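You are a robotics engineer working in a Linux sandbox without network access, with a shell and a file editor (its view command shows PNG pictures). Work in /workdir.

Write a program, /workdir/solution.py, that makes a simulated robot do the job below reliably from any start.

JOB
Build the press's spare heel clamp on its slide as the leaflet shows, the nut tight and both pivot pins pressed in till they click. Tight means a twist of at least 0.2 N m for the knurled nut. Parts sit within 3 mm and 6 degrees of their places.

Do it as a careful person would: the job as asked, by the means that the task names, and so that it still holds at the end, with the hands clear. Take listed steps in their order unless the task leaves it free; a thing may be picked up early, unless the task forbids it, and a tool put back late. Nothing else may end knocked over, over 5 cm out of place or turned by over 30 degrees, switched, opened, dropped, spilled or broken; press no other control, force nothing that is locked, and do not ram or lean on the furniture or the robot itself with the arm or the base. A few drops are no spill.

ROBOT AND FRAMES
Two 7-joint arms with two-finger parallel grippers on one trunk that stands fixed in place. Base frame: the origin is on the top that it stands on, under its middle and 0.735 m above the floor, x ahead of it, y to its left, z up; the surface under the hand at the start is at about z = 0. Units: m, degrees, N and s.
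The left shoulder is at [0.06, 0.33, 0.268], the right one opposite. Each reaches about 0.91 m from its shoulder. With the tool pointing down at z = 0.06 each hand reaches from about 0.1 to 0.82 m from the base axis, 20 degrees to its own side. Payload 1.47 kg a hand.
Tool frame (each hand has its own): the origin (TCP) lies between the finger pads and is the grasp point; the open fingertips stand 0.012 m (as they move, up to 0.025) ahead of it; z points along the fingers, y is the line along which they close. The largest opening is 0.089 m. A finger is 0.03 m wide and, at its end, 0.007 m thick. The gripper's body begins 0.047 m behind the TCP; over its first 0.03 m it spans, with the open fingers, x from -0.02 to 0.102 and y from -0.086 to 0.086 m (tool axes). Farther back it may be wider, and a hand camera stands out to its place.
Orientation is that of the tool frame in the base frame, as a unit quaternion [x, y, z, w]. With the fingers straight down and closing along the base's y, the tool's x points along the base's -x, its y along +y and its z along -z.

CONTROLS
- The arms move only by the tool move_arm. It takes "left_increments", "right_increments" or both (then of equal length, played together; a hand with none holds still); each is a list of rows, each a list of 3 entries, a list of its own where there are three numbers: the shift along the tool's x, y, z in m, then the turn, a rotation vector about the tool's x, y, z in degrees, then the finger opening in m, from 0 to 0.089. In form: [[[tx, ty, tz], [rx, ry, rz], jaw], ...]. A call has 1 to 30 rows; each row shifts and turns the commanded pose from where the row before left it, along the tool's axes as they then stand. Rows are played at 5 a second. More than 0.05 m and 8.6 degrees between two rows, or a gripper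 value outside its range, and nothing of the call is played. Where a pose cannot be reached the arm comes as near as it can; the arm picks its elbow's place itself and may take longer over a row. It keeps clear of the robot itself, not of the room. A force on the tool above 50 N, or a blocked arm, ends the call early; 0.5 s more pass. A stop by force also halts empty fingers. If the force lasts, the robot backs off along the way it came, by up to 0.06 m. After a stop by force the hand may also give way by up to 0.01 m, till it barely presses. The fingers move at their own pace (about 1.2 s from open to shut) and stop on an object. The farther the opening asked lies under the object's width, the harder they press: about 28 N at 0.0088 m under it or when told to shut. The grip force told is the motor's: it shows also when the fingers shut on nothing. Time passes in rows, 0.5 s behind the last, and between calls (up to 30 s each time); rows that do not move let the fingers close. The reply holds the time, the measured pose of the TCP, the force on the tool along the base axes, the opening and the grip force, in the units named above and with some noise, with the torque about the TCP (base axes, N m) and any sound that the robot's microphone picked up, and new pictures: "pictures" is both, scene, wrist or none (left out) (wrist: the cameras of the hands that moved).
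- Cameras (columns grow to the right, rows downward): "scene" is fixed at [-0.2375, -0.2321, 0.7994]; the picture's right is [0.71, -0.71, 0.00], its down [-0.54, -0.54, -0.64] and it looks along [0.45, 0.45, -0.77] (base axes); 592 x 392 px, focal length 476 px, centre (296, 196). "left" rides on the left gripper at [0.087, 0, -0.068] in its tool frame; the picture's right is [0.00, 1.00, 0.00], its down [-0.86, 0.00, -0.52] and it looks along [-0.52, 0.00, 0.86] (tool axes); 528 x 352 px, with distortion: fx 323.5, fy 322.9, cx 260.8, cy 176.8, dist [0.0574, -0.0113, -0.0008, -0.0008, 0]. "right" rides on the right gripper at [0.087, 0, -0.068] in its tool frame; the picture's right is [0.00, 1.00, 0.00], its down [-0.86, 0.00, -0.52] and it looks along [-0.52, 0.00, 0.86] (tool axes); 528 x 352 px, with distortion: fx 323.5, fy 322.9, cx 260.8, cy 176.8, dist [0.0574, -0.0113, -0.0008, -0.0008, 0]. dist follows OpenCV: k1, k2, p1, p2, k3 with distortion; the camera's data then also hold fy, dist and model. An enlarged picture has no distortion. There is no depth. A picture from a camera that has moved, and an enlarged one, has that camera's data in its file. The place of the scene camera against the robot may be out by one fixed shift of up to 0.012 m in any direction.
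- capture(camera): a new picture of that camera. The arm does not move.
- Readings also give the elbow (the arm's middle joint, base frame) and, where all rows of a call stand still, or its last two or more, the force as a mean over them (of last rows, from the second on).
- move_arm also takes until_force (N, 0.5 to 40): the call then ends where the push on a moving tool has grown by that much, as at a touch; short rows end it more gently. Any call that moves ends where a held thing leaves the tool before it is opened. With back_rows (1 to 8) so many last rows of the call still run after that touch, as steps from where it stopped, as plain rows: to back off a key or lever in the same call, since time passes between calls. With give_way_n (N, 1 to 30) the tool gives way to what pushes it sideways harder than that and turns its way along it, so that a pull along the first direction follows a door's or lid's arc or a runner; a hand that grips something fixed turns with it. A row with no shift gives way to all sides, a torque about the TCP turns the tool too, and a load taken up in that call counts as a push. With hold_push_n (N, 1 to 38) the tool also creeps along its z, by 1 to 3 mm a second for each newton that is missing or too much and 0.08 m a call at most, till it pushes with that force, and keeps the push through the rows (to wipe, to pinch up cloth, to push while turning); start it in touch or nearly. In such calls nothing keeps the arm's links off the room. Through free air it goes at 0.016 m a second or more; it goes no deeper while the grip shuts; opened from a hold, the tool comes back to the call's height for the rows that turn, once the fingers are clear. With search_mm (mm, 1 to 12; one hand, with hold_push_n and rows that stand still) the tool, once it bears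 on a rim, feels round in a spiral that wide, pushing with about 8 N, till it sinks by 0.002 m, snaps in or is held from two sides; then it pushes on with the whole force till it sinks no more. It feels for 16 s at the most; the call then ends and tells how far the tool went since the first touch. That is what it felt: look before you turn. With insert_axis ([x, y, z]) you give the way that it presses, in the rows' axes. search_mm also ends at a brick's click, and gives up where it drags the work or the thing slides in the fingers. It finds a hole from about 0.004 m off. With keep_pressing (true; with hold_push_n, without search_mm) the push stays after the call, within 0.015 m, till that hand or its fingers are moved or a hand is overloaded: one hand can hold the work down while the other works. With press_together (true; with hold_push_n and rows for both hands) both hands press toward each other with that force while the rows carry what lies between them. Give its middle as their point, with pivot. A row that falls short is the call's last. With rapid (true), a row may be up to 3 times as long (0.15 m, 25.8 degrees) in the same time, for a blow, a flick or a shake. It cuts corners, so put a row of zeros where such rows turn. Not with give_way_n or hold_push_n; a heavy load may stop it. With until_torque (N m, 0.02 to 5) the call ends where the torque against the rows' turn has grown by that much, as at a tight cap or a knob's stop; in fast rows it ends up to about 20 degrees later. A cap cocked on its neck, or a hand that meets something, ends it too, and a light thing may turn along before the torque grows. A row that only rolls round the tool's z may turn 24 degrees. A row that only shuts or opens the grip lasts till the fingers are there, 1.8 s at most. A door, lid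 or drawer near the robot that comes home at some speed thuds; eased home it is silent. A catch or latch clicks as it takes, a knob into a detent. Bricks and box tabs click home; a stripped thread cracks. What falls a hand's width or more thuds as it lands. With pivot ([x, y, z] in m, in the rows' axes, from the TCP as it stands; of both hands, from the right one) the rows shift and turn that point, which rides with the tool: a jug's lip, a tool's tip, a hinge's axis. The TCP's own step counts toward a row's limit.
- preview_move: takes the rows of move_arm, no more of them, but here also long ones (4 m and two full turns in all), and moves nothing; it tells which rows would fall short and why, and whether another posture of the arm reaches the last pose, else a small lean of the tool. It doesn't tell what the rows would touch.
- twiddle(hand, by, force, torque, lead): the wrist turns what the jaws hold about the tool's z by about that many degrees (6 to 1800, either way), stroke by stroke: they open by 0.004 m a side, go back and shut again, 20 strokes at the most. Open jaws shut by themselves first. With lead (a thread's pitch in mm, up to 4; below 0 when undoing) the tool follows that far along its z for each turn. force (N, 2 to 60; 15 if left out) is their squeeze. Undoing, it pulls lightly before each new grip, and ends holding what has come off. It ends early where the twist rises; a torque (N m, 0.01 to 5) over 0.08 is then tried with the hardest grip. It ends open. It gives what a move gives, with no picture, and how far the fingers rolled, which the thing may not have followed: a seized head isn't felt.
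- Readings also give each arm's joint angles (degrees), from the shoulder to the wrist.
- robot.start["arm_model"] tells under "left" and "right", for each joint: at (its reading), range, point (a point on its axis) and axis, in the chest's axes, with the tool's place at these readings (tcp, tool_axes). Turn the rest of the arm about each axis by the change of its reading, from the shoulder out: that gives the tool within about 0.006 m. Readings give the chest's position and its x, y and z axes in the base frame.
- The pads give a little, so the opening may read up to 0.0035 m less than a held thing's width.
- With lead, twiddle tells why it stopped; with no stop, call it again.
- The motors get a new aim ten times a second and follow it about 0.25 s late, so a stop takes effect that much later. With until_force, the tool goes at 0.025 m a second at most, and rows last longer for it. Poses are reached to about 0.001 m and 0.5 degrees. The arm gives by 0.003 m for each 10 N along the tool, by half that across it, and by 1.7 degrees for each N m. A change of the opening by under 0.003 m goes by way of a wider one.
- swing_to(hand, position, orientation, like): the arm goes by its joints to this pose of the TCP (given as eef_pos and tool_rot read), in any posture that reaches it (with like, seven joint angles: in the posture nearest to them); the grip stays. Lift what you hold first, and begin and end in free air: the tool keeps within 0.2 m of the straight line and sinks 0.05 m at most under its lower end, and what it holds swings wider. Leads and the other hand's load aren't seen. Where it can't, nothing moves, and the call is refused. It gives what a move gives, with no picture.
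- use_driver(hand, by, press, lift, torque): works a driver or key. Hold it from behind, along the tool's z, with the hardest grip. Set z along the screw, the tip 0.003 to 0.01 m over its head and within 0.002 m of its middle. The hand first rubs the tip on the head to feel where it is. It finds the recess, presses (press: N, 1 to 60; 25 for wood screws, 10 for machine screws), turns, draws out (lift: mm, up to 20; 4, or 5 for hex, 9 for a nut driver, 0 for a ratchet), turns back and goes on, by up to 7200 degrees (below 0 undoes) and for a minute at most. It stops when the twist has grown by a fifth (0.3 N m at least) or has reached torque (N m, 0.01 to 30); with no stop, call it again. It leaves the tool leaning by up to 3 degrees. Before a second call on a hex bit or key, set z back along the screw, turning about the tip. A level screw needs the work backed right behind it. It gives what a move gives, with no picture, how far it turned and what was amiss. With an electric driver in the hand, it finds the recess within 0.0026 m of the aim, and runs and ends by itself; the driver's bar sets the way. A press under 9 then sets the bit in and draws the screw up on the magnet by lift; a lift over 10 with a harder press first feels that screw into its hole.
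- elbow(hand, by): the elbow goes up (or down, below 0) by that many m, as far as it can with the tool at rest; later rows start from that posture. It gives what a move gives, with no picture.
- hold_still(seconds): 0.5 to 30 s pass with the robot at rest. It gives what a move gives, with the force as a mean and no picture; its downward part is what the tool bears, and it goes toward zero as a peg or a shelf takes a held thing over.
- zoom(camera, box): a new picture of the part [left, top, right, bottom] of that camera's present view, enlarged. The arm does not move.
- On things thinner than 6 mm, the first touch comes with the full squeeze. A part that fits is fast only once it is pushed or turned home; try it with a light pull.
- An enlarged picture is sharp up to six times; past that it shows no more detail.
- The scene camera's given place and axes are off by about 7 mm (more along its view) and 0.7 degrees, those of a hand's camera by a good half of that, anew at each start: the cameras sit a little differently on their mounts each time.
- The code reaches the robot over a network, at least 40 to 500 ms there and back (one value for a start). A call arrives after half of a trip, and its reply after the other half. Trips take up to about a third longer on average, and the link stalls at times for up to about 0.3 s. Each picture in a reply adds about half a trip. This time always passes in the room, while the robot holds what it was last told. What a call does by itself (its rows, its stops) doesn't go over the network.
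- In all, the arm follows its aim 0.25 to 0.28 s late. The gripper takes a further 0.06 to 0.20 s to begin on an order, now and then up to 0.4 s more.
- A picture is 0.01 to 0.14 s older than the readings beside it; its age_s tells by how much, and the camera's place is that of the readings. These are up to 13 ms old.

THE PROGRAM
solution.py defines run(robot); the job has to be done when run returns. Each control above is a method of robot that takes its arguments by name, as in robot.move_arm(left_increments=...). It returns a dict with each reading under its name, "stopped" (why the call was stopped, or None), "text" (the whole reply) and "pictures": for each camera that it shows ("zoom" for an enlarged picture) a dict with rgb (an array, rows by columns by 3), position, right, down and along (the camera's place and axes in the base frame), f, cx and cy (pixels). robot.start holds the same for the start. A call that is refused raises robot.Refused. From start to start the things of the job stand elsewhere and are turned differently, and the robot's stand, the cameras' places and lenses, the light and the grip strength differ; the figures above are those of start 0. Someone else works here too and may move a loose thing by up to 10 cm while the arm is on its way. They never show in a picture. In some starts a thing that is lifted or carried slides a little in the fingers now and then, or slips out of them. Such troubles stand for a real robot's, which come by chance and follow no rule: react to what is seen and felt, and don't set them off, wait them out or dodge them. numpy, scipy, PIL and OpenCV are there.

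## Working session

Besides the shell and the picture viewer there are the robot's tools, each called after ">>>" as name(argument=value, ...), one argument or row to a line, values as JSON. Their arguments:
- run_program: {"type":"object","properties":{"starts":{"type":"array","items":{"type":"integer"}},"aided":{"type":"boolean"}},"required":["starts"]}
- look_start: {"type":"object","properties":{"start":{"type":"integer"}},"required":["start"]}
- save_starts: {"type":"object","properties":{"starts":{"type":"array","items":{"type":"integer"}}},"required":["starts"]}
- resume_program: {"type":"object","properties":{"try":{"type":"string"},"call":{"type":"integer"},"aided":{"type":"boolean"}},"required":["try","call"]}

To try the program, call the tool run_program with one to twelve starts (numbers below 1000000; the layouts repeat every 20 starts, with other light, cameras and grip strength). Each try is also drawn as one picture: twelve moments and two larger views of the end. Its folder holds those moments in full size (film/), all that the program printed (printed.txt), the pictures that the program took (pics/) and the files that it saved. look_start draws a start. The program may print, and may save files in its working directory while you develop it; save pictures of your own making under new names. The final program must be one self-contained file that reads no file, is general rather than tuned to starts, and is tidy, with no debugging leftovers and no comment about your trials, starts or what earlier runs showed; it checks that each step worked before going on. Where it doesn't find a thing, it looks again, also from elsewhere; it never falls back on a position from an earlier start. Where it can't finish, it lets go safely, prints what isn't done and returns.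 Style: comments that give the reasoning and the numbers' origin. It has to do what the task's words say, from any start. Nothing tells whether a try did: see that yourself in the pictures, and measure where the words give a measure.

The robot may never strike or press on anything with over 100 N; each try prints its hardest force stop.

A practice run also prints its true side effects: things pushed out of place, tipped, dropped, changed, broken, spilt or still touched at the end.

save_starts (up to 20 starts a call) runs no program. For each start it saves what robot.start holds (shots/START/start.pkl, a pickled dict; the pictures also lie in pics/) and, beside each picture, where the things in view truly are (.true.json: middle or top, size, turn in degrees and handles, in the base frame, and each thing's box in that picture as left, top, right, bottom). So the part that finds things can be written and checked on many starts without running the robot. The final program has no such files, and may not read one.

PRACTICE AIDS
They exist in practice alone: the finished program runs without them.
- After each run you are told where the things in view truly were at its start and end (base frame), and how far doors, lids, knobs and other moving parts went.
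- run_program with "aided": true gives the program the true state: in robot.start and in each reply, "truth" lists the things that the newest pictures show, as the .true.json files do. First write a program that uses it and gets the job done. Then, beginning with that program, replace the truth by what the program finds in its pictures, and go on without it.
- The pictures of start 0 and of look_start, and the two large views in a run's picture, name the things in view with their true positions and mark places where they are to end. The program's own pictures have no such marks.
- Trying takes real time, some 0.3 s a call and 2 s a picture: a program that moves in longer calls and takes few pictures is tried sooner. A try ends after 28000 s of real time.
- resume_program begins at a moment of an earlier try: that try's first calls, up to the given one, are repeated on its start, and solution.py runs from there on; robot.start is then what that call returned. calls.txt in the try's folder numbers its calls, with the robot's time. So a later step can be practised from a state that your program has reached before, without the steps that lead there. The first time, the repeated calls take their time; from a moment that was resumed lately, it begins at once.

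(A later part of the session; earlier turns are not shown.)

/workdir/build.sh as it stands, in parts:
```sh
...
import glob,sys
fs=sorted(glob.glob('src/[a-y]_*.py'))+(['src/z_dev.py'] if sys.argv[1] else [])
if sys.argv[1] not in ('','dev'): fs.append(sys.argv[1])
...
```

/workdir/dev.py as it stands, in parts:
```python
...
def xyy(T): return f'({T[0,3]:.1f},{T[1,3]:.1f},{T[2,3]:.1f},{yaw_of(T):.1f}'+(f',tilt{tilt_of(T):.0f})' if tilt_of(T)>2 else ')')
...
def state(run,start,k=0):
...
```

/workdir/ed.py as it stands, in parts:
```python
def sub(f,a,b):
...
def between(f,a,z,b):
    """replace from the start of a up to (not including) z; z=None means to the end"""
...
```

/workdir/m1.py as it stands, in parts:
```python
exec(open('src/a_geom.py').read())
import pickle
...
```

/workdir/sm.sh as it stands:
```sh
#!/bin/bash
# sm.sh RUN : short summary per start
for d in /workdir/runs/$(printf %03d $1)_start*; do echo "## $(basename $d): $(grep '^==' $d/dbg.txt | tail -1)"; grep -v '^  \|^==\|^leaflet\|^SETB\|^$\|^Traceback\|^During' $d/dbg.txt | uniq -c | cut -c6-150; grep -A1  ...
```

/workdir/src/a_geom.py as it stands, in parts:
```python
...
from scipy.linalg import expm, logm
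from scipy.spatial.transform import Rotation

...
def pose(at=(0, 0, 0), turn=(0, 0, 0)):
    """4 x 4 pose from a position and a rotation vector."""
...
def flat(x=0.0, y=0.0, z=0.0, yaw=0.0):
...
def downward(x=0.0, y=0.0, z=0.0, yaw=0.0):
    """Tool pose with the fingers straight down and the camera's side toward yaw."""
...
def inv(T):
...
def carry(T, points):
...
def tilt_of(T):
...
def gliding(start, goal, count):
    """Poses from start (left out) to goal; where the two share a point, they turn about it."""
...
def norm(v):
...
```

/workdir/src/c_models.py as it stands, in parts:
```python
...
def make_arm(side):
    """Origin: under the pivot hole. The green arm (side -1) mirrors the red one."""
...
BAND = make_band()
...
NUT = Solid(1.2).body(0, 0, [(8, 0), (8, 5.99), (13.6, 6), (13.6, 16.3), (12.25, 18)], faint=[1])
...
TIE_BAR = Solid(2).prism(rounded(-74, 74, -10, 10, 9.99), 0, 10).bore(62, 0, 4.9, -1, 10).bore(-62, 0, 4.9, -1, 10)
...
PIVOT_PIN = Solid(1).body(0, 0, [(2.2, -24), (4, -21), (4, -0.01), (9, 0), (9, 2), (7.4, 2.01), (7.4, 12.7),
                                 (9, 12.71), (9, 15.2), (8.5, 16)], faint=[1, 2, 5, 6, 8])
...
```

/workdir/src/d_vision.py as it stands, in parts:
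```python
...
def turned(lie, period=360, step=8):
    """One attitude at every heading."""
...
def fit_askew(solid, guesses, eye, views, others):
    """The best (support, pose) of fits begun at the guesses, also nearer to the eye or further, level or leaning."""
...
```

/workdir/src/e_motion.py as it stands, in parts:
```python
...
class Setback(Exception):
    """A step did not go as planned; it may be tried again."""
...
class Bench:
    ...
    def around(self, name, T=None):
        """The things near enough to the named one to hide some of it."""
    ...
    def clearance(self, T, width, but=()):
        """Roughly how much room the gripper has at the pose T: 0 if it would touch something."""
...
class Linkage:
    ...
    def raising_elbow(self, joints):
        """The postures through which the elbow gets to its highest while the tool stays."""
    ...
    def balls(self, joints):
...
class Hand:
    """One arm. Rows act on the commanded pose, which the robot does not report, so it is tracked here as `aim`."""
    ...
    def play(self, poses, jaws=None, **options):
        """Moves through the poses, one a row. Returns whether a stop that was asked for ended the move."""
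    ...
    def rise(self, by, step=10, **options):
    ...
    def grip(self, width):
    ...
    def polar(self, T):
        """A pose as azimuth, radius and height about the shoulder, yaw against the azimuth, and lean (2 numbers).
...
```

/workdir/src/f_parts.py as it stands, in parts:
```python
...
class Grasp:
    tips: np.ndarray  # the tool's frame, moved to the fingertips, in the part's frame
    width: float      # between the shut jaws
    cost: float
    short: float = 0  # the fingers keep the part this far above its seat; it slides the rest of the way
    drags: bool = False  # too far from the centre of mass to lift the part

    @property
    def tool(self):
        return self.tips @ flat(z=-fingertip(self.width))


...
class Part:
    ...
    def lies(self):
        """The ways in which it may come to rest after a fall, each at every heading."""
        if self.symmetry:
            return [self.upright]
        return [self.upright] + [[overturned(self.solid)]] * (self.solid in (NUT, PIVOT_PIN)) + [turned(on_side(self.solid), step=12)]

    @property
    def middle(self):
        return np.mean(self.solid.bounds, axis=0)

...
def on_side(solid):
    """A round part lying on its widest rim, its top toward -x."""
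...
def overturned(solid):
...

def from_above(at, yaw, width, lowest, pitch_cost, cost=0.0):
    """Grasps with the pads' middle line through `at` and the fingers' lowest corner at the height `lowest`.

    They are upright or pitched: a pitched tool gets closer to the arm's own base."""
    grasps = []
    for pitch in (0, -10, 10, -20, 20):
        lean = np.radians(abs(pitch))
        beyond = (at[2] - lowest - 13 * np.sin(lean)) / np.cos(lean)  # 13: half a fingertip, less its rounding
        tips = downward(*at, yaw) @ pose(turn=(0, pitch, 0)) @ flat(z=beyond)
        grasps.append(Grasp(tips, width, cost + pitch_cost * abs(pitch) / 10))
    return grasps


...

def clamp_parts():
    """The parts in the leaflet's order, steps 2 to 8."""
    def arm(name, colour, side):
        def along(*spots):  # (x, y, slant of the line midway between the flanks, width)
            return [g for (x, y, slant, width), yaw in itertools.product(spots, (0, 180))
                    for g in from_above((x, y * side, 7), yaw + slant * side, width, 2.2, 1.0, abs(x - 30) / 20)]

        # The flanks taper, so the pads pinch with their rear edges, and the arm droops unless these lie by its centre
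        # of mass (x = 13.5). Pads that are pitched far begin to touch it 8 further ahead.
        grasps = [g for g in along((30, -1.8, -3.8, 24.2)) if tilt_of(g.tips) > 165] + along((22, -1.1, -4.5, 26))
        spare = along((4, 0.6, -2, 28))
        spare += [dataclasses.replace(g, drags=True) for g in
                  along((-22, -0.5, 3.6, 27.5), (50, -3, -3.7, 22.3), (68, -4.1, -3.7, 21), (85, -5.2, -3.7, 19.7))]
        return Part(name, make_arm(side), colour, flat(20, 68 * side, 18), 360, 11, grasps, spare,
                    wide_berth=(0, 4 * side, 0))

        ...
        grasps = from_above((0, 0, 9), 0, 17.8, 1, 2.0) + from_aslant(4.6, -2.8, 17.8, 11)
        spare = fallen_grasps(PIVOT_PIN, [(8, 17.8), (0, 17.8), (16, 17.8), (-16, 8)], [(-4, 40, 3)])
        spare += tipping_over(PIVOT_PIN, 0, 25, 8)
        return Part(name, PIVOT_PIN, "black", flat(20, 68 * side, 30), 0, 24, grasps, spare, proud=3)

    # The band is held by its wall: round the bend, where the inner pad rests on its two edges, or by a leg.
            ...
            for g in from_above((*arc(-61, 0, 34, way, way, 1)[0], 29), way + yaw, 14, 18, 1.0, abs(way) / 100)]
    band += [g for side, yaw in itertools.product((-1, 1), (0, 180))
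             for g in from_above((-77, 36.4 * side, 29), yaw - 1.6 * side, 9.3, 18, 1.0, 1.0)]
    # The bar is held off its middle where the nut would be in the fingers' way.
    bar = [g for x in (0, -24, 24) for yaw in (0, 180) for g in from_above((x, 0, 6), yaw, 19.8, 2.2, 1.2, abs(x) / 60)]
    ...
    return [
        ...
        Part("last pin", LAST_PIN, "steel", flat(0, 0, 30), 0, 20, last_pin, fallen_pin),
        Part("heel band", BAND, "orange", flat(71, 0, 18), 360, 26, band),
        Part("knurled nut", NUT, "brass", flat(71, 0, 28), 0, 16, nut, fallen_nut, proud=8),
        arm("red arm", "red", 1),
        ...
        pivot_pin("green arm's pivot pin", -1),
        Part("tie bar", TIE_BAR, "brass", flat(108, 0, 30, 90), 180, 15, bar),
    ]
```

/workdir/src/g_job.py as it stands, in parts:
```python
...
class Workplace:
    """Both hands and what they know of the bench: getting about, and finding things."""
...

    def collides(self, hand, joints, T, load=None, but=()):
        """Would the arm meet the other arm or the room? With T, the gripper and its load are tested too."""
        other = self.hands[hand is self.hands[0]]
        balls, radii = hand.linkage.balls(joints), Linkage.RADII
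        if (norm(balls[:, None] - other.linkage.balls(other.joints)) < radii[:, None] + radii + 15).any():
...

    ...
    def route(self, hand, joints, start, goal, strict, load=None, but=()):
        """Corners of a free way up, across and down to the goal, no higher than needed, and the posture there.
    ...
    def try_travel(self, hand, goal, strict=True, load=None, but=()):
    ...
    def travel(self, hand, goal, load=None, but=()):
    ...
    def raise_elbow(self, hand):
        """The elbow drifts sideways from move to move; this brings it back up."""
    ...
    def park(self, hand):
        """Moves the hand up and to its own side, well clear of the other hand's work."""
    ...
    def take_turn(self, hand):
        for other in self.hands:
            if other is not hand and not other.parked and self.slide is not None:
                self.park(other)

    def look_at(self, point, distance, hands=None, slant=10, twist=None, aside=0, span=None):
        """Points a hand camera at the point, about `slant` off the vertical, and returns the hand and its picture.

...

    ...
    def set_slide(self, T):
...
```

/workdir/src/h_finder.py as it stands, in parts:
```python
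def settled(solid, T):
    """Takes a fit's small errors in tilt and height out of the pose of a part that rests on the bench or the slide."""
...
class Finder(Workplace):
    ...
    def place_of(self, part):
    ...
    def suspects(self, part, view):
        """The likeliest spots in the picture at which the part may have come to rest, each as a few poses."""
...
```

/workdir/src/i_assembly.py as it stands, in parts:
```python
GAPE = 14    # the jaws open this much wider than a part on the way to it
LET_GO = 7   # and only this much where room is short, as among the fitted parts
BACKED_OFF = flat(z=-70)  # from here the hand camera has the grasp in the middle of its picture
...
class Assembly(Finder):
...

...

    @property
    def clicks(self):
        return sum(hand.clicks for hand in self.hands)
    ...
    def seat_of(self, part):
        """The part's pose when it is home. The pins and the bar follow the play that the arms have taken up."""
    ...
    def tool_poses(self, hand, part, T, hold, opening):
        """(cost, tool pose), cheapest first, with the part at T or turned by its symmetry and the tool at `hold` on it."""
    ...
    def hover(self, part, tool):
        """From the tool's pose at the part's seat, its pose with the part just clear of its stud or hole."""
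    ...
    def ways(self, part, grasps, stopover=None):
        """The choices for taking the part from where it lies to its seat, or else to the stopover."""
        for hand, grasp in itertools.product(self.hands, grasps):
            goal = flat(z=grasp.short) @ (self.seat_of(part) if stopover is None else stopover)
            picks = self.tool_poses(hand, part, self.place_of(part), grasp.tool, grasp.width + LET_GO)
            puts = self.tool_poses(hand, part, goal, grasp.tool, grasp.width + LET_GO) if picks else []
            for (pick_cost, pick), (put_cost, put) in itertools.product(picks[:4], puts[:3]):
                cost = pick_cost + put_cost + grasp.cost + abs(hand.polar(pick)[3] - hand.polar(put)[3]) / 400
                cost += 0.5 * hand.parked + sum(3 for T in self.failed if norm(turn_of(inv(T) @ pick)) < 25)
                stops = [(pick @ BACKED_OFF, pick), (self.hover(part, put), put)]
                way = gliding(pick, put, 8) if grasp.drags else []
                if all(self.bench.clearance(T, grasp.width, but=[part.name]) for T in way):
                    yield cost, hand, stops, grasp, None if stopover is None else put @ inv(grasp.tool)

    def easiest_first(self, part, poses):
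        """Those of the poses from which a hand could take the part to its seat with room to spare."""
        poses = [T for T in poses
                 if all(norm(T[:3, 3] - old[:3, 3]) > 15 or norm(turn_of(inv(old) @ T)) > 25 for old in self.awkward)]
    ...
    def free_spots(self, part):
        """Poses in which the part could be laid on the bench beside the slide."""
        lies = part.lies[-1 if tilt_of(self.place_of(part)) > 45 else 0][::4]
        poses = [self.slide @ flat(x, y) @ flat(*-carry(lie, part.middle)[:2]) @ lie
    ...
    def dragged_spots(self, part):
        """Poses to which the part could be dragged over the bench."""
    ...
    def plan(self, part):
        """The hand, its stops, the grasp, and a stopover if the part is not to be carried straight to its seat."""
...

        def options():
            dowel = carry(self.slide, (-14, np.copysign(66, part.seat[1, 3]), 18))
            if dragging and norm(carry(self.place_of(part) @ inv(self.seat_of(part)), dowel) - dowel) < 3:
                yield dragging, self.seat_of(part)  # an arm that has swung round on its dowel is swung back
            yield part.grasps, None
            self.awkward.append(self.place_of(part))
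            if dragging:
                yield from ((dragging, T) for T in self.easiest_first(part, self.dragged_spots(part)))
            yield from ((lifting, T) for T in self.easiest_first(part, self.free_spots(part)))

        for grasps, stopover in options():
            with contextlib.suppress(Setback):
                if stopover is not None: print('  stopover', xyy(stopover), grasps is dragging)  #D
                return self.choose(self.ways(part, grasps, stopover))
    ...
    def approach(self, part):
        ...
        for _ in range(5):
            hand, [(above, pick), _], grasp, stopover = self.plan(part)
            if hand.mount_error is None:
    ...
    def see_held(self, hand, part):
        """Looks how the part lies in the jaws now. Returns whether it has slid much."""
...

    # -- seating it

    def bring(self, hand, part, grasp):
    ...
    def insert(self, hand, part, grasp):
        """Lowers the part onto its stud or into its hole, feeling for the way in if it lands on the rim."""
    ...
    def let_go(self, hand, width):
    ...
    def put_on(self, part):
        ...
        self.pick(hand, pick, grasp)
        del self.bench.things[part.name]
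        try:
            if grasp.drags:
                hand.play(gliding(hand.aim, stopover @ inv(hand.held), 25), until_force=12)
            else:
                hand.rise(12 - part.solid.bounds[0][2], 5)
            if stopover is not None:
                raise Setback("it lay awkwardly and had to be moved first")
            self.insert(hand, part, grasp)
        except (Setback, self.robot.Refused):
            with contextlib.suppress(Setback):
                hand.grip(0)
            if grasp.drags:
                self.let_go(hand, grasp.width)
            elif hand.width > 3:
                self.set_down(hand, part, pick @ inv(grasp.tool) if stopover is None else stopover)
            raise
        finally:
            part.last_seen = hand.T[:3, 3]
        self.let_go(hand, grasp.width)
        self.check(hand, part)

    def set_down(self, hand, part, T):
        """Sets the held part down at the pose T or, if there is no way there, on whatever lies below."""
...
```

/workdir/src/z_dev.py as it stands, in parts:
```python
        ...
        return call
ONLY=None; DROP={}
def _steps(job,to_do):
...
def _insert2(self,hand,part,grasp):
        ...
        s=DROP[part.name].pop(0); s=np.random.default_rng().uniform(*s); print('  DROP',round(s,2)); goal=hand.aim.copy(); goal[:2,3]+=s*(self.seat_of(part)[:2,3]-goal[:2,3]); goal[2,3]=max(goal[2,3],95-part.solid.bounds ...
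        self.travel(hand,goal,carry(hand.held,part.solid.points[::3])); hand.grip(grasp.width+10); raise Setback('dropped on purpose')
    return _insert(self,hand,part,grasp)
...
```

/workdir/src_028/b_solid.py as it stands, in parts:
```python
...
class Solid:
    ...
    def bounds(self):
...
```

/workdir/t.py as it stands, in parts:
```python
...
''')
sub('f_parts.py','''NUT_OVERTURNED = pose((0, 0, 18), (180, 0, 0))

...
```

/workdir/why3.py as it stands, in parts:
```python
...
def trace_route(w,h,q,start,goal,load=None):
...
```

View /workdir/pics/a.png

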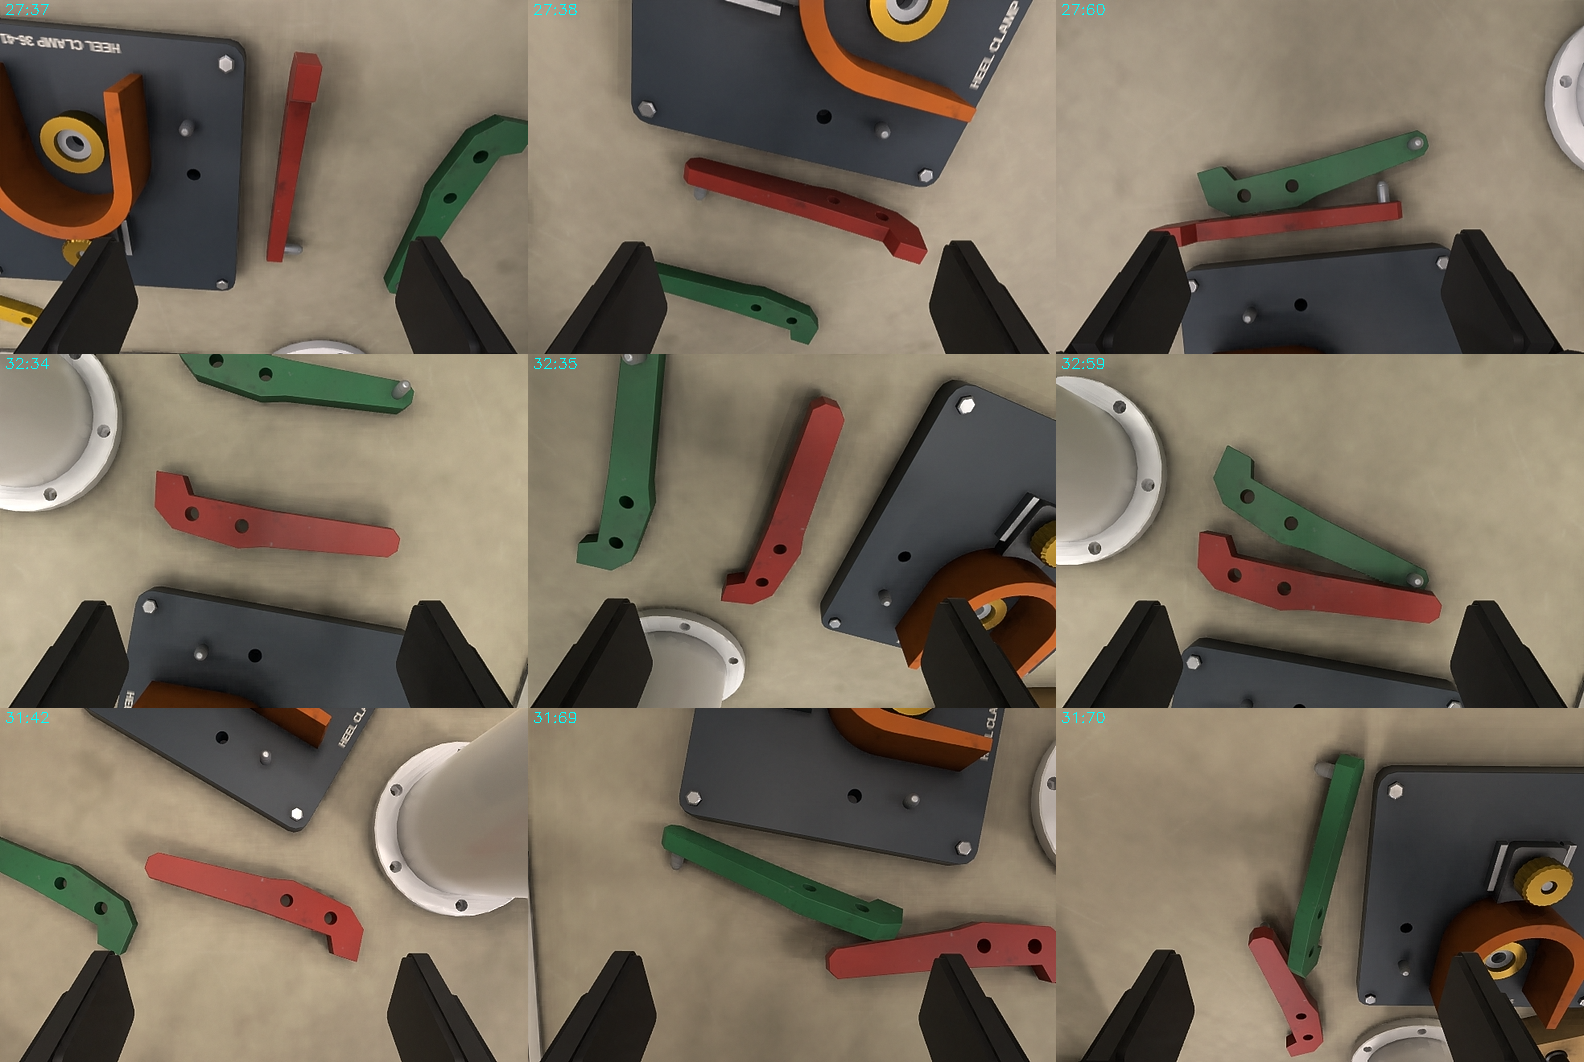

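```bash
cd /workdir && cp -r src src_031 && python3 - <<'E'
from ed import *
sub('a_geom.py','from scipy.spatial.transform','from scipy.spatial import ConvexHull\nfrom scipy.spatial.transform')
sub('f_parts.py','''    drags: bool = False  # too far from the centre of mass to lift the part
''','''    drags: bool = False  # too far from the centre of mass to lift the part
    taker: "Grasp" = None  # for a part that lies on its back: how the other hand takes it over
''')
between('f_parts.py','''        if self.symmetry:
            return [self.upright]''','''    @property
    def middle''','''        if self.symmetry:
            rolls = (90,) if self.solid is TIE_BAR else (90, -90, 180)
            return [self.upright] + [turned(tumbled(self.solid, roll)) for roll in rolls]
        on_head = [[overturned(self.solid)]] if self.solid in (NUT, PIVOT_PIN) else []
        return [self.upright] + on_head + [turned(on_side(self.solid), step=12)]

''')
sub('f_parts.py','''def from_above(at,''','''def tumbled(solid, roll):
    """A flat part rolled about its length by about that much, at rest on the face of its hull nearest to its middle."""
    rolled = pose(turn=(roll, 0, 0))
    outline, z0, z1 = solid.prisms[0][:3]
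    moments = cv2.moments(outline.astype(np.float32))
    middle = rolled @ (moments["m10"] / moments["m00"], moments["m01"] / moments["m00"], (z0 + z1) / 2, 1)
    planes = ConvexHull(carry(rolled, solid.points)).equations
    *normal, offset = max(planes[planes[:, 2] < -0.95], key=lambda plane: plane @ middle)
    return pose((0, 0, -offset), np.degrees(np.cross(normal, (0, 0, -1)))) @ rolled


def toppling(solid, roll):
    """A flat part on its edge, leant by 40 toward its underside. From 27 on, all of them fall over when let go."""
    T = pose(turn=(-np.copysign(40, roll), 0, 0)) @ tumbled(solid, roll)
    return flat(z=-carry(T, solid.points)[:, 2].min()) @ T


def from_above(at,''')
sub('f_parts.py','''def clamp_parts():''','''def edge_grasps(solid, *spots):
    """From above, across the thickness of a flat part that stands on either edge, at these x."""
    thickness, grasps = solid.prisms[0][2], []
    for roll, x, yaw in itertools.product((90, -90), spots, (0, 180)):
        lie = tumbled(solid, roll)
        top = carry(lie, solid.points[abs(solid.points[:, 0] - x) < 3])[:, 2].max()
        at = (*carry(lie, (x, 0, thickness / 2))[:2], top - 6)
        grasps += [Grasp(inv(lie) @ g.tips, thickness, g.cost + abs(x - spots[0]) / 20, short=3)
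                   for g in from_above(at, yaw, thickness, top - 12, 1.0)]
    return grasps


def from_below(solid, first, second):
    """Either list of grasps mirrored onto a flat part's underside, with an upright one of the other list as taker."""
    mirror = flat(z=solid.prisms[0][2]) @ np.diag([1, 1, -1, 1])
    return [Grasp(mirror @ g.tips @ np.diag([1, -1, 1, 1]), g.width, g.cost, taker=taker)
            for givers, takers in ((first, second), (second, first)) for g, taker in itertools.product(givers, takers)
            if tilt_of(taker.tips) > 179 and g.tips[:3, 0] @ taker.tips[:3, 0] > 0]


def clamp_parts():''')
sub('f_parts.py','''        spare = along((4, 0.6, -2, 28))
''','''        solid = make_arm(side)
        spare = along((4, 0.6, -2, 28)) + edge_grasps(solid, 14, -15, 45)
        spare += from_below(solid, along((-7, 0.7, 0, 28)), along((30, -1.8, -3.8, 24.2)))
''')
sub('f_parts.py','''        return Part(name, make_arm(side), colour, flat(20, 68 * side, 18), 360, 11, grasps, spare,
                    wide_berth=(0, 4 * side, 0))''','''        return Part(name, solid, colour, flat(20, 68 * side, 18), 360, 11, grasps, spare, wide_berth=(0, 4 * side, 0))''')
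between('f_parts.py','''    band += [g for side, yaw''','''    # The bar is held''','''    legs = [[g for yaw in (0, 180) for g in from_above((-77, 36.4 * side, 29), yaw - 1.6 * side, 9.3, 18, 1.0, 1.0)]
            for side in (-1, 1)]
    fallen_band = edge_grasps(BAND, -65, -85) + from_below(BAND, *legs)
''')
sub('f_parts.py','360, 26, band)','360, 26, band + legs[0] + legs[1], fallen_band)')
sub('f_parts.py','180, 15, bar)','180, 15, bar, edge_grasps(TIE_BAR, 0, -30, 30))')

sub('g_job.py','''    def collides(self''','''    def other(self, hand):
        return self.hands[hand is self.hands[0]]

    def collides(self''')
sub('g_job.py','''        other = self.hands[hand is self.hands[0]]
        balls''','''        other = self.other(hand)
        balls''')
between('g_job.py','''        for other in self.hands:
            if other is not hand''','    def look_at','''        if not self.other(hand).parked and self.slide is not None:
            self.park(self.other(hand))

''')
between('i_assembly.py','''        for hand, grasp in itertools.product(self.hands, grasps):
            goal =''','    def easiest_first','''        for hand, grasp in itertools.product(self.hands, grasps):
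            putter, hold = (self.other(hand), grasp.taker) if grasp.taker else (hand, grasp)
            goal = flat(z=grasp.short) @ (self.seat_of(part) if stopover is None else stopover)
            picks = self.tool_poses(hand, part, self.place_of(part), grasp.tool, grasp.width + LET_GO)
            puts = self.tool_poses(putter, part, goal, hold.tool, hold.width + LET_GO) if picks else []
            for (pick_cost, pick), (put_cost, put) in itertools.product(picks[:4], puts[:3]):
                failures = sum(norm(T[:3, 3] - pick[:3, 3]) < 15 and abs(T[:3, 1] @ pick[:3, 1]) > 0.9 for T in self.failed)
                cost = pick_cost + put_cost + grasp.cost + abs(hand.polar(pick)[3] - putter.polar(put)[3]) / 400
                stops = [(pick @ BACKED_OFF, pick), (self.hover(part, put), put)][:1 if grasp.taker else 2]
                way = gliding(pick, put, 8) if grasp.drags else []
                if failures < 3 and all(self.bench.clearance(T, grasp.width, but=[part.name]) for T in way):
                    yield (cost + 0.5 * hand.parked + 3 * failures, hand, stops, grasp,
                           None if stopover is None else put @ inv(hold.tool))

''')
sub('i_assembly.py','''        lies = part.lies[-1 if tilt_of(self.place_of(part)) > 45 else 0][::4]''','''        lies = part.lies[-1 if tilt_of(self.place_of(part)) > 45 and not part.symmetry else 0][::4]''')
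between('i_assembly.py','''        def options():''','''        for grasps, stopover in options''','''        def options():
            now, dowel = self.place_of(part), carry(self.slide, (-14, np.copysign(66, part.seat[1, 3]), 18))
            if dragging and norm(carry(now @ inv(self.seat_of(part)), dowel) - dowel) < 3:
                yield dragging, self.seat_of(part)  # an arm that has swung round on its dowel is swung back
            yield part.grasps, None
            self.awkward.append(now)
            if dragging:
                yield from ((dragging, T) for T in self.easiest_first(part, self.dragged_spots(part)))
            on_edge = part.symmetry and abs(now[2, 1]) > 0.7
            attitude = toppling(part.solid, np.copysign(90, now[2, 1])) if on_edge else flat()
            yield from ((lifting, T @ attitude) for T in self.easiest_first(part, self.free_spots(part)))

''')
sub('i_assembly.py','[(above, pick), _], grasp','[(above, pick), *_], grasp')
sub('i_assembly.py','''    # -- seating it
''','''    def hand_over(self, giver, part, grasp):
        """Passes the part to the other hand, the two tools level and facing each other. Returns that hand."""
        taker, load = self.other(giver), carry(giver.held, part.solid.points[::3])
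        facing = downward(yaw=-np.copysign(90, giver.shoulder[1])) @ pose(turn=(0, 90, 0)) @ flat(z=-20)
        if not any(self.try_travel(giver, flat(x, 0, z) @ facing, strict, load)
                   for strict in (True, False) for x, z in ((330, 250), (380, 400), (270, 200))):
            raise Setback("there is no free way to the other hand")
        self.see_held(giver, part)
        take = giver.T @ giver.held @ grasp.taker.tool
        taker.jaw = grasp.taker.width + GAPE
        self.travel(taker, take @ BACKED_OFF)
        self.pick(taker, take, grasp.taker)
        self.let_go(giver, grasp.width)
        return taker

    # -- seating it
''')
between('i_assembly.py','''        del self.bench.things[part.name]
        try:''','''        finally:
            part.last_seen''','''        del self.bench.things[part.name]
        spot = pick @ inv(grasp.tool)  # where it is set down again unless it gets seated
        try:
            if grasp.drags:
                hand.play(gliding(hand.aim, stopover @ inv(hand.held), 25), until_force=12)
            else:
                hand.rise(12 - part.solid.bounds[0][2], 5)
            if grasp.taker:
                hand = self.hand_over(hand, part, grasp)
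            if stopover is not None:
                spot = stopover
                raise Setback("it lay awkwardly and had to be moved first")
            self.insert(hand, part, grasp)
        except (Setback, self.robot.Refused):
            with contextlib.suppress(Setback):
                self.take_turn(hand)
                hand.grip(0)
            if grasp.drags:
                self.let_go(hand, grasp.width)
            elif hand.width > 3:
                self.set_down(hand, part, spot)
            raise
''')
E
./build.sh dev; python3 lint.py | cut -c1-100
cat > t_tumble.py <<'E'
from dev import *
Hand.reaches=lambda s,g:True
Workplace.take_turn=Workplace.raise_elbow=lambda s,h:None
for p in clamp_parts():
    if p.symmetry: print(p.name,len(p.spare_grasps),[(xyy(tumbled(p.solid,r)),carry(tumbled(p.solid,r),p.middle)[2].round(1)) for r in (90,-90,180)])
for s,name,k in ((27,'red arm',37),(32,'red arm',34),(31,'red arm',42),(31,'green arm',69)):
    S=pickle.load(open(f'runs/031_start{s}/states.pkl','rb')); i=next(i for i,x in enumerate(S) if x.get('ks',[0])[0]==k)
    w,d=state(31,s,i); V=load(31,s); part=next(p for p in w.parts if p.name==name); t0=time.time()
    g=next(w.suspects(part,V[k-1])); t1=time.time()
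    sc,T=fit_askew(part.solid,g,V[k-1].eye,[V[j] for j in d['ks']],w.bench.around(name,g[0])); print(s,name,round(sc,2),xyy(T),T[2,:3],round(t1-t0),round(time.time()-t1))
    w.bench.things[name]=(part.solid,settled(part.solid,T)); t0=time.time()
    try: h,stops,gr,so=w.plan(part); print('  taker' if gr.taker else '  own',round(time.time()-t0))
    except Setback as e: print(e); continue
    if gr.taker:
        way,q=w.route(h,h.joints,h.aim,stops[0][0],False); h.joints,h.aim=q,stops[0][0]; h.held=inv(gr.tool)
        facing = downward(yaw=-np.copysign(90, h.shoulder[1])) @ pose(turn=(0, 90, 0)) @ flat(z=-20); q0=q; t=w.other(h)
        for x,z in ((330, 250), (380, 400), (270, 200)):
            G=flat(x,0,z)@facing; way,q=w.route(h,q0,h.aim,G,True,carry(h.held,part.solid.points[::3])); print('   giver',q)
            if q is not None: h.joints=q; print('   taker',w.route(t,t.joints,t.aim,G@h.held@gr.taker.tool@BACKED_OFF,True)[1])
E
python3 t_tumble.py
```

```text
long lines [(353, 126), (433, 126), (444, 128), (526, 126), (1083, 129), (1110, 129), (1124, 128), (
heel band 60 [('(0.0,0.0,22.6,-17.2,tilt90)', np.float64(36.9)), ('(0.0,0.0,22.6,17.2,tilt90)', np.float64(36.9)), ('(0.0,0.0,36.0,0.0,tilt180)', np.float64(18.0))]
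red arm 130 [('(0.0,0.0,22.2,-4.4,tilt90)', np.float64(15.4)), ('(0.0,0.0,14.9,7.2,tilt90)', np.float64(17.8)), ('(0.0,0.0,17.5,-81.2,tilt171)', np.float64(6.6))]
green arm 130 [('(0.0,0.0,14.9,-7.2,tilt90)', np.float64(17.8)), ('(0.0,0.0,22.2,4.4,tilt90)', np.float64(15.4)), ('(0.0,0.0,17.5,81.2,tilt171)', np.float64(6.6))]
tie bar 60 [('(0.0,0.0,10.0,0.0,tilt90)', np.float64(10.0)), ('(0.0,0.0,10.0,0.0,tilt90)', np.float64(10.0)), ('(0.0,0.0,10.0,0.0,tilt180)', np.float64(5.0))]
  cands 36 [(0.8, '(300.7,183.7,14.9,141.7,tilt90)'), (0.62, '(286.6,171.5,22.2,126.3,tilt90)'), (0.54, '(263.3,199.7,14.9,-28.5,tilt90)')]
27 red arm 0.87 (300.5,183.5,14.5,141.6,tilt90) [-0.13 -0.99  0.01] 2 0
  stopover (521.7,459.3,11.4,-153.7,tilt50) False
  choose left 7.82 7.82 True [array([-32., 267.,  39., -14.,  -1.,   0.]), array([ 17., 465.,  37.,   2., -40.,  -2.])]
  own 1
  cands 33 [(0.95, '(216.7,283.7,17.4,-81.0,tilt171)'), (0.67, '(230.3,277.6,35.5,-80.9,tilt171)'), (0.48, '(212.5,285.8,-0.0,10.6)')]
32 red arm 0.8 (216.7,283.8,16.6,-104.5,tilt173) [ 0.09 -0.07 -0.99] 1 20
  stopover (302.7,292.3,0.0,-8.0) False
  choose left 6.61 6.36 True [array([-14., 194.,  38.,  18.,   2.,   5.])]
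  taker 3
   giver [101.22 -90.55 -93.06 167.32   2.38   1.45 -95.49]
   taker [  43.87  -24.73  -42.46  162.26   76.95   66.47 -144.8 ]
   giver [104.91 -79.   -64.8  152.49  19.5    9.9  -82.06]
   taker [  32.16  -30.87  -26.92  145.94   72.82   71.63 -119.15]
   giver [  97.14  -92.5  -105.08  176.23    8.14   -3.81 -113.4 ]
   taker [  59.39  -38.8   -62.27  174.06   70.53   49.94 -150.94]
  cands 41 [(0.92, '(143.8,-221.5,17.5,-69.2,tilt171)'), (0.5, '(148.5,-223.2,35.5,-68.7,tilt171)'), (0.47, '(143.4,-223.3,18.0,19.9)')]
31 red arm 0.86 (143.5,-220.5,18.2,-93.5,tilt173) [ 0.1  -0.08 -0.99] 3 0
  stopover (187.4,-49.1,0.0,64.1) False
  choose right 5.68 5.68 True [array([ 45., 167.,  40., -28.,  10.,  10.])]
  taker 1
   giver [101.21 -90.03 -91.4  167.27   8.43   1.54 -99.82]
   taker None
   giver [104.6  -78.32 -64.27 152.35  22.3   10.17 -84.14]
   taker None
   giver [  97.1   -92.52 -104.65  176.23    9.52   -3.79 -114.34]
   taker None
  cands 68 [(0.73, '(290.5,-238.8,14.9,159.1,tilt90)'), (0.69, '(307.7,-242.7,32.9,159.3,tilt90)'), (0.68, '(259.6,-231.4,22.2,-8.8,tilt90)')]
31 green arm 0.96 (258.4,-234.7,25.4,-5.2,tilt113) [-0.08 -0.92 -0.39] 2 0
  stopover (209.8,-60.0,17.1,68.5,tilt50) False
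  choose right 11.82 11.82 True [array([ 27., 240.,  45., -37., -18.,  14.]), array([ 59., 323.,  42.,   5.,  40.,   3.])]
  own 3
```

```bash
cd /workdir && cat > t2.py <<'E'
from why3 import *
Workplace.take_turn=Workplace.raise_elbow=lambda s,h:None
S=pickle.load(open(f'runs/031_start31/states.pkl','rb')); i=next(i for i,x in enumerate(S) if x.get('ks',[0])[0]==42)
w,d=state(31,31,i); t,h=w.hands
print(t.polar(t.aim),t.joints)
h.joints=np.array([101.21,-90.03,-91.4,167.27,8.43,1.54,-99.82]); print(h.linkage.balls(h.joints).round())
G=flat(330,0,250)@downward(yaw=-90)@pose(turn=(0,90,0))@flat(z=-90)
for dz in (-37,37): trace_route(w,t,t.joints,t.aim,flat(z=dz)@G)
print(w.route(t,t.joints,t.aim,G,False)[1])
E
python3 t2.py
```

```text
[ 12.74 412.54 331.21 -24.6   -0.01  -0.02] [ 60.  -29.2 -57.  112.4 -24.3  84.9  -3.1]
[[  86. -459.  268.]
 [ 106. -560.  268.]
 [ 169. -607.  267.]
 [ 247. -577.  264.]
 [ 249. -477.  264.]
 [ 252. -372.  263.]
 [ 255. -267.  263.]
 [ 330. -280.  250.]
 [ 330. -210.  250.]
 [ 330. -140.  250.]
 [ 330.  -65.  250.]
 [ 330. -100.  340.]]
    115 leg1 2/19 collides ['wall'] [ 59. -42. -52. 126. -26.  71.  -6.] [  4. 404. 313. -28. -11.  -9.]
    170 leg1 2/19 collides ['wall'] [ 59. -42. -52. 126. -26.  71.  -6.] [  4. 404. 313. -28. -11.  -9.]
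    250 leg1 2/19 collides ['wall'] [ 59. -42. -52. 125. -26.  72.  -6.] [  4. 404. 318. -28. -11.  -9.]
    330 leg1 2/19 collides ['wall'] [ 60. -42. -51. 123. -25.  74.  -6.] [  4. 404. 331. -28. -11.  -9.]
    115 leg1 2/19 collides ['wall'] [ 60. -42. -52. 124. -25.  73.  -6.] [  4. 404. 324. -28. -11.  -9.]
    170 leg1 2/19 collides ['wall'] [ 60. -42. -52. 124. -25.  73.  -6.] [  4. 404. 324. -28. -11.  -9.]
    250 leg1 2/19 collides ['wall'] [ 60. -42. -52. 124. -25.  73.  -6.] [  4. 404. 324. -28. -11.  -9.]
    330 leg1 2/19 collides ['wall'] [ 60. -42. -51. 123. -25.  74.  -6.] [  4. 404. 331. -28. -11.  -9.]
None
```

```bash
cd /workdir && cat > t2.py <<'E'
from why3 import *
for run,s,i in ((31,31,8),(31,32,8),(31,27,8),(30,24,6),(28,19,5),(28,17,5)):
    w,d=state(run,s,i); w.set_slide(w.slide); print('##',s,xyy(w.slide),[h.parked for h in w.hands])
    for h in w.hands: h.joints=list(itertools.takewhile(lambda q: not w.collides(h,q,None),h.linkage.raising_elbow(h.joints)) or [h.joints])[-1]
    g,t=sorted(w.hands,key=lambda h:h.parked); q0=g.joints
    facing = downward(yaw=-np.copysign(90, g.shoulder[1])) @ pose(turn=(0, 90, 0)) @ flat(z=-20)
    for x,z in ((330,200),(400,380),(450,200)):
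      row=[]
      for y in (0,-130,130):
        G=flat(x,y,z)@facing; g.joints=q0; way,q=w.route(g,q0,g.aim,G,True)
        if q is None: row.append('giver--'); continue
        g.joints=q; take=G@flat(0,0,40)@pose(turn=(180,0,0))
        row.append(''.join('ok ' if w.route(t,t.joints,t.aim,flat(z=dz)@take@BACKED_OFF,True)[1] is not None else '-- ' for dz in (-37,37)))
      print(x,z,row)
E
python3 t2.py
```

```text
## 31 (220.7,-364.7,0.0,0.1) [True, False]
330 200 ['-- -- ', '-- -- ', '-- -- ']
400 380 ['-- -- ', '-- ok ', '-- -- ']
450 200 ['ok ok ', 'ok ok ', 'giver--']
## 32 (220.4,134.4,0.0,0.0) [False, True]
330 200 ['ok ok ', '-- ok ', 'ok ok ']
400 380 ['ok ok ', 'ok ok ', 'ok ok ']
450 200 ['-- -- ', 'giver--', '-- -- ']
## 27 (385.7,272.3,0.0,135.1) [False, True]
330 200 ['giver--', 'giver--', 'giver--']
400 380 ['giver--', 'ok ok ', 'giver--']
450 200 ['ok ok ', 'ok ok ', 'ok ok ']
## 24 (271.7,-173.4,0.0,45.0) [False, True]
330 200 ['ok ok ', '-- ok ', 'giver--']
400 380 ['ok ok ', 'ok ok ', 'giver--']
450 200 ['giver--', 'giver--', 'giver--']
## 19 (271.8,-173.9,0.0,45.0) [False, True]
330 200 ['ok ok ', '-- ok ', 'giver--']
400 380 ['ok ok ', 'ok ok ', 'giver--']
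450 200 ['giver--', 'giver--', 'giver--']
## 17 (220.0,-365.3,0.0,-0.0) [True, False]
330 200 ['ok ok ', 'ok ok ', '-- ok ']
400 380 ['ok ok ', 'ok ok ', 'ok ok ']
450 200 ['ok ok ', 'giver--', 'ok ok ']
```

```bash
cd /workdir && python3 - <<'E'
from ed import *
between('i_assembly.py','''        if not any(self.try_travel(giver''','''    # -- seating it''','''        self.raise_elbow(taker)
        taker.jaw = grasp.taker.width + GAPE
        for strict, y, (x, z) in itertools.product((True, False), (0, -130), ((330, 200), (450, 200), (400, 380))):
            if self.try_travel(giver, flat(x, y, z) @ facing, strict, load):
                self.see_held(giver, part)
                take = giver.T @ giver.held @ grasp.taker.tool
                if self.try_travel(taker, take @ BACKED_OFF, strict):
                    self.pick(taker, take, grasp.taker)
                    self.let_go(giver, grasp.width)
                    return taker
        raise Setback("the hands have no room to pass it over")

''')
sub('z_dev.py',"""        self.travel(hand,goal,carry(hand.held,part.solid.points[::3])); hand.grip""","""        goal=goal@pose(turn=(np.random.default_rng().choice([-1,1])*ROLL,0,0))
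        self.travel(hand,goal,carry(hand.held,part.solid.points[::3])); hand.grip""")
sub('z_dev.py',"hand.grip(grasp.width+10); raise","hand.grip(grasp.width+(40 if ROLL else 10)); raise")
sub('z_dev.py','ONLY=None; DROP={}','ONLY=None; DROP={}; ROLL=0')
E
./build.sh dev "ONLY=['red arm','green arm','tie bar']; DROP={n:[(.4,.8)]*2 for n in ONLY}; ROLL=30"
```

```text
(no output)
```

>>> run_program(
  starts=[21,24,27,31],
)

```text
start 21: the program ran to its end; ended at 874 s after 506 calls; force stops 0; side effects: none; picture: runs/032_start21/film.png
truly, at the start (base frame, m): height ring middle [0.227, -0.015, 0.006], turned 175.0 degrees; last pin middle [0.118, -0.077, 0.038], turned -150.0 degrees; heel band middle [0.196, 0.477, 0.018], turned -88.0 degrees; clamp arm middle [0.229, 0.302, 0.014], turned -95.0 degrees; clamp arm middle [0.31, 0.382, 0.014], turned -93.0 degrees; tie bar middle [0.32, -0.075, 0.005], turned -74.0 degrees; knurled nut middle [0.214, -0.078, 0.009], turned 157.0 degrees; pivot pin middle [0.092, -0.032, 0.024], turned -150.0 degrees; pivot pin middle [0.144, -0.123, 0.024], turned -150.0 degrees; heel clamp leaflet middle [0.502, 0.032, 0.133], turned -91.0 degrees; cedar heel block middle [0.292, -0.206, 0.025], turned 4.0 degrees; pin block middle [0.118, -0.077, 0.014], turned -60.0 degrees
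truly, at the end (base frame, m): height ring middle [0.227, -0.015, 0.006], turned 175.0 degrees; last pin middle [0.118, -0.077, 0.038], turned -150.0 degrees; heel band middle [0.196, 0.477, 0.018], turned -88.0 degrees; clamp arm middle [0.258, 0.197, 0.032], turned -90.0 degrees; clamp arm middle [0.258, 0.072, 0.032], turned -90.0 degrees; tie bar middle [0.395, 0.088, 0.005], turned -88.0 degrees; knurled nut middle [0.214, -0.078, 0.009], turned 157.0 degrees; pivot pin middle [0.092, -0.032, 0.024], turned -150.0 degrees; pivot pin middle [0.144, -0.123, 0.024], turned -150.0 degrees; shoe tree leaflet middle [0.519, -0.42, 0.133], turned -90.0 degrees; heel clamp leaflet middle [0.504, 0.032, 0.133], turned -91.0 degrees; cedar toe block middle [0.298, -0.499, 0.026], turned -168.0 degrees; cedar side wing middle [0.194, -0.522, 0.024], turned -43.0 degrees; brass tube middle [0.214, -0.34, 0.018], turned 180.0 degrees; tube rest middle [0.195, -0.34, 0.009], turned -90.0 degrees; brass tube middle [0.174, -0.34, 0.018], turned 180.0 degrees

start 24: the program ran to its end; ended at 631 s after 360 calls; force stops 0; side effects: none; picture: runs/032_start24/film.png
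truly, at the start (base frame, m): height ring middle [0.374, -0.276, 0.006], turned -153.0 degrees; last pin middle [0.28, -0.356, 0.038], turned -135.0 degrees; heel band middle [0.157, 0.157, 0.018], turned -21.0 degrees; clamp arm middle [0.242, 0.018, 0.014], turned -53.0 degrees; clamp arm middle [0.104, -0.104, 0.014], turned -42.0 degrees; tie bar middle [0.501, -0.137, 0.005], turned -22.0 degrees; knurled nut middle [0.456, -0.343, 0.009], turned -121.0 degrees; pivot pin middle [0.243, -0.32, 0.024], turned -135.0 degrees; pivot pin middle [0.317, -0.393, 0.024], turned -135.0 degrees; heel clamp leaflet middle [0.582, 0.012, 0.133], turned -49.0 degrees; pin block middle [0.28, -0.356, 0.014], turned -45.0 degrees; cedar heel block middle [0.564, -0.363, 0.025], turned 49.0 degrees; brass tube middle [0.576, -0.541, 0.018], turned -135.0 degrees; brass tube middle [0.604, -0.513, 0.018], turned -135.0 degrees; tube rest middle [0.591, -0.527, 0.009], turned -45.0 degrees
truly, at the end (base frame, m): height ring middle [0.374, -0.276, 0.006], turned -153.0 degrees; last pin middle [0.28, -0.356, 0.038], turned -135.0 degrees; heel band middle [0.157, 0.157, 0.018], turned -21.0 degrees; clamp arm middle [0.255, -0.1, 0.032], turned -44.0 degrees; clamp arm middle [0.343, -0.189, 0.032], turned -44.0 degrees; tie bar middle [0.348, -0.095, 0.035], turned -45.0 degrees; knurled nut middle [0.456, -0.343, 0.009], turned -121.0 degrees; pivot pin middle [0.243, -0.32, 0.024], turned -135.0 degrees; pivot pin middle [0.317, -0.393, 0.024], turned -135.0 degrees; heel clamp leaflet middle [0.582, 0.012, 0.133], turned -49.0 degrees

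start 27: the program ran to its end; ended at 422 s after 292 calls; force stops 0; side effects: none; picture: runs/032_start27/film.png
truly, at the start (base frame, m): height ring middle [0.495, 0.437, 0.006], turned -67.0 degrees; last pin middle [0.59, 0.325, 0.038], turned -79.0 degrees; heel band middle [0.19, -0.029, 0.018], turned 56.0 degrees; clamp arm middle [0.263, 0.174, 0.014], turned 53.0 degrees; clamp arm middle [0.178, 0.131, 0.014], turned 34.0 degrees; tie bar middle [0.371, 0.494, 0.005], turned 21.0 degrees; knurled nut middle [0.422, 0.43, 0.009], turned -33.0 degrees; pivot pin middle [0.539, 0.315, 0.024], turned -79.0 degrees; pivot pin middle [0.641, 0.335, 0.024], turned -79.0 degrees; heel clamp leaflet middle [0.215, 0.59, 0.133], turned 47.0 degrees; cedar heel block middle [0.575, 0.564, 0.025], turned 139.0 degrees; pin block middle [0.59, 0.325, 0.014], turned 11.0 degrees
truly, at the end (base frame, m): height ring middle [0.495, 0.437, 0.006], turned -67.0 degrees; last pin middle [0.59, 0.325, 0.038], turned -79.0 degrees; heel band middle [0.19, -0.029, 0.018], turned 56.0 degrees; clamp arm middle [0.314, 0.257, 0.032], turned 44.0 degrees; clamp arm middle [0.402, 0.344, 0.032], turned 44.0 degrees; tie bar middle [0.309, 0.351, 0.035], turned 45.0 degrees; knurled nut middle [0.422, 0.43, 0.009], turned -33.0 degrees; pivot pin middle [0.539, 0.315, 0.024], turned -79.0 degrees; pivot pin middle [0.641, 0.335, 0.024], turned -79.0 degrees; heel clamp leaflet middle [0.215, 0.59, 0.133], turned 47.0 degrees; shoe care box middle [0.282, -0.517, 0.015], turned 135.0 degrees; blue polish tin middle [0.579, -0.616, 0.015], turned 132.0 degrees; shoe tree leaflet middle [0.566, 0.876, 0.133], turned 45.0 degrees; black polish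 tin middle [0.512, -0.697, 0.015], turned 122.0 degrees

start 31: the program ran to its end; ended at 2310 s after 1027 calls; force stops 0; side effects: none; picture: runs/032_start31/film.png
truly, at the start (base frame, m): height ring middle [0.212, -0.537, 0.006], turned 163.0 degrees; last pin middle [0.126, -0.495, 0.038], turned -158.0 degrees; clamp arm middle [0.308, -0.144, 0.014], turned -88.0 degrees; tie bar middle [0.361, -0.574, 0.005], turned -114.0 degrees; knurled nut middle [0.268, -0.572, 0.009], turned 162.0 degrees; pivot pin middle [0.106, -0.447, 0.024], turned -158.0 degrees; pivot pin middle [0.145, -0.543, 0.024], turned -158.0 degrees; brass tube middle [0.174, -0.84, 0.018], turned 180.0 degrees; brass tube middle [0.214, -0.84, 0.018], turned 180.0 degrees; heel clamp leaflet middle [0.552, -0.257, 0.133], turned -76.0 degrees; tube rest middle [0.195, -0.84, 0.009], turned -90.0 degrees; cedar heel block middle [0.292, -0.706, 0.025], turned 4.0 degrees; pin block middle [0.126, -0.495, 0.014], turned -68.0 degrees; cedar side wing middle [0.194, -1.021, 0.024], turned -43.0 degrees
truly, at the end (base frame, m): height ring middle [0.212, -0.537, 0.006], turned 163.0 degrees; last pin middle [0.126, -0.495, 0.038], turned -158.0 degrees; clamp arm middle [0.259, -0.298, 0.032], turned -86.0 degrees; clamp arm middle [0.264, -0.328, 0.035], turned -78.0 degrees; tie bar middle [0.247, -0.12, 0.005], turned 42.0 degrees; knurled nut middle [0.268, -0.572, 0.009], turned 162.0 degrees; pivot pin middle [0.106, -0.447, 0.024], turned -158.0 degrees; pivot pin middle [0.145, -0.543, 0.024], turned -158.0 degrees; brass tube middle [0.174, -0.84, 0.018], turned 180.0 degrees; tube rest middle [0.195, -0.84, 0.009], turned -90.0 degrees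; brass tube middle [0.214, -0.84, 0.018], turned 180.0 degrees; pin block middle [0.126, -0.495, 0.014], turned -68.0 degrees; cedar heel block middle [0.292, -0.706, 0.025], turned 4.0 degrees
```

```bash
cd /workdir && ./sm.sh 32
```

```text
## 032_start21: == end 838.7
 1 red arm: dropped on purpose
 1 red arm: it lay awkwardly and had to be moved first
 1 red arm: dropped on purpose
 1 green arm: dropped on purpose
 1 green arm: it lay awkwardly and had to be moved first
 1 green arm: dropped on purpose
 1 green arm: it lay awkwardly and had to be moved first
 1 tie bar: dropped on purpose
11 tie bar: neither hand can get hold of it
 1 STUCK the tie bar could not be fitted
 1 Not done: tie bar.
## 032_start24: == end 615.9
 1 red arm: dropped on purpose
 1 red arm: it lay awkwardly and had to be moved first
 1 red arm: dropped on purpose
 1 red arm: it lay awkwardly and had to be moved first
 1 green arm: dropped on purpose
 1 green arm: neither hand can get hold of it
 1 green arm: it lay awkwardly and had to be moved first
 1 green arm: dropped on purpose
 2 tie bar: dropped on purpose
 1 The heel clamp is built.
## 032_start27: == end 409.9
 1 red arm: dropped on purpose
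 1 red arm: it lay awkwardly and had to be moved first
 1 red arm: dropped on purpose
 2 green arm: dropped on purpose
 1 tie bar: dropped on purpose
 1 tie bar: it slipped out of the fingers
 1 The heel clamp is built.
## 032_start31: == end 2277.6
 1 red arm: dropped on purpose
 1 red arm: it is not where it was
 1 red arm: it lay awkwardly and had to be moved first
 1 red arm: dropped on purpose
 2 green arm: dropped on purpose
10 green arm: neither hand can get hold of it
 1 STUCK the green arm could not be fitted
 2 tie bar: dropped on purpose
 1 tie bar: it slipped out of the fingers
 1 tie bar: it lay awkwardly and had to be moved first
 1 tie bar: it slipped out of the fingers
 7 tie bar: it does not go onto its seat
 1 STUCK the tie bar could not be fitted
 1 Not done: red arm, green arm, tie bar.
```

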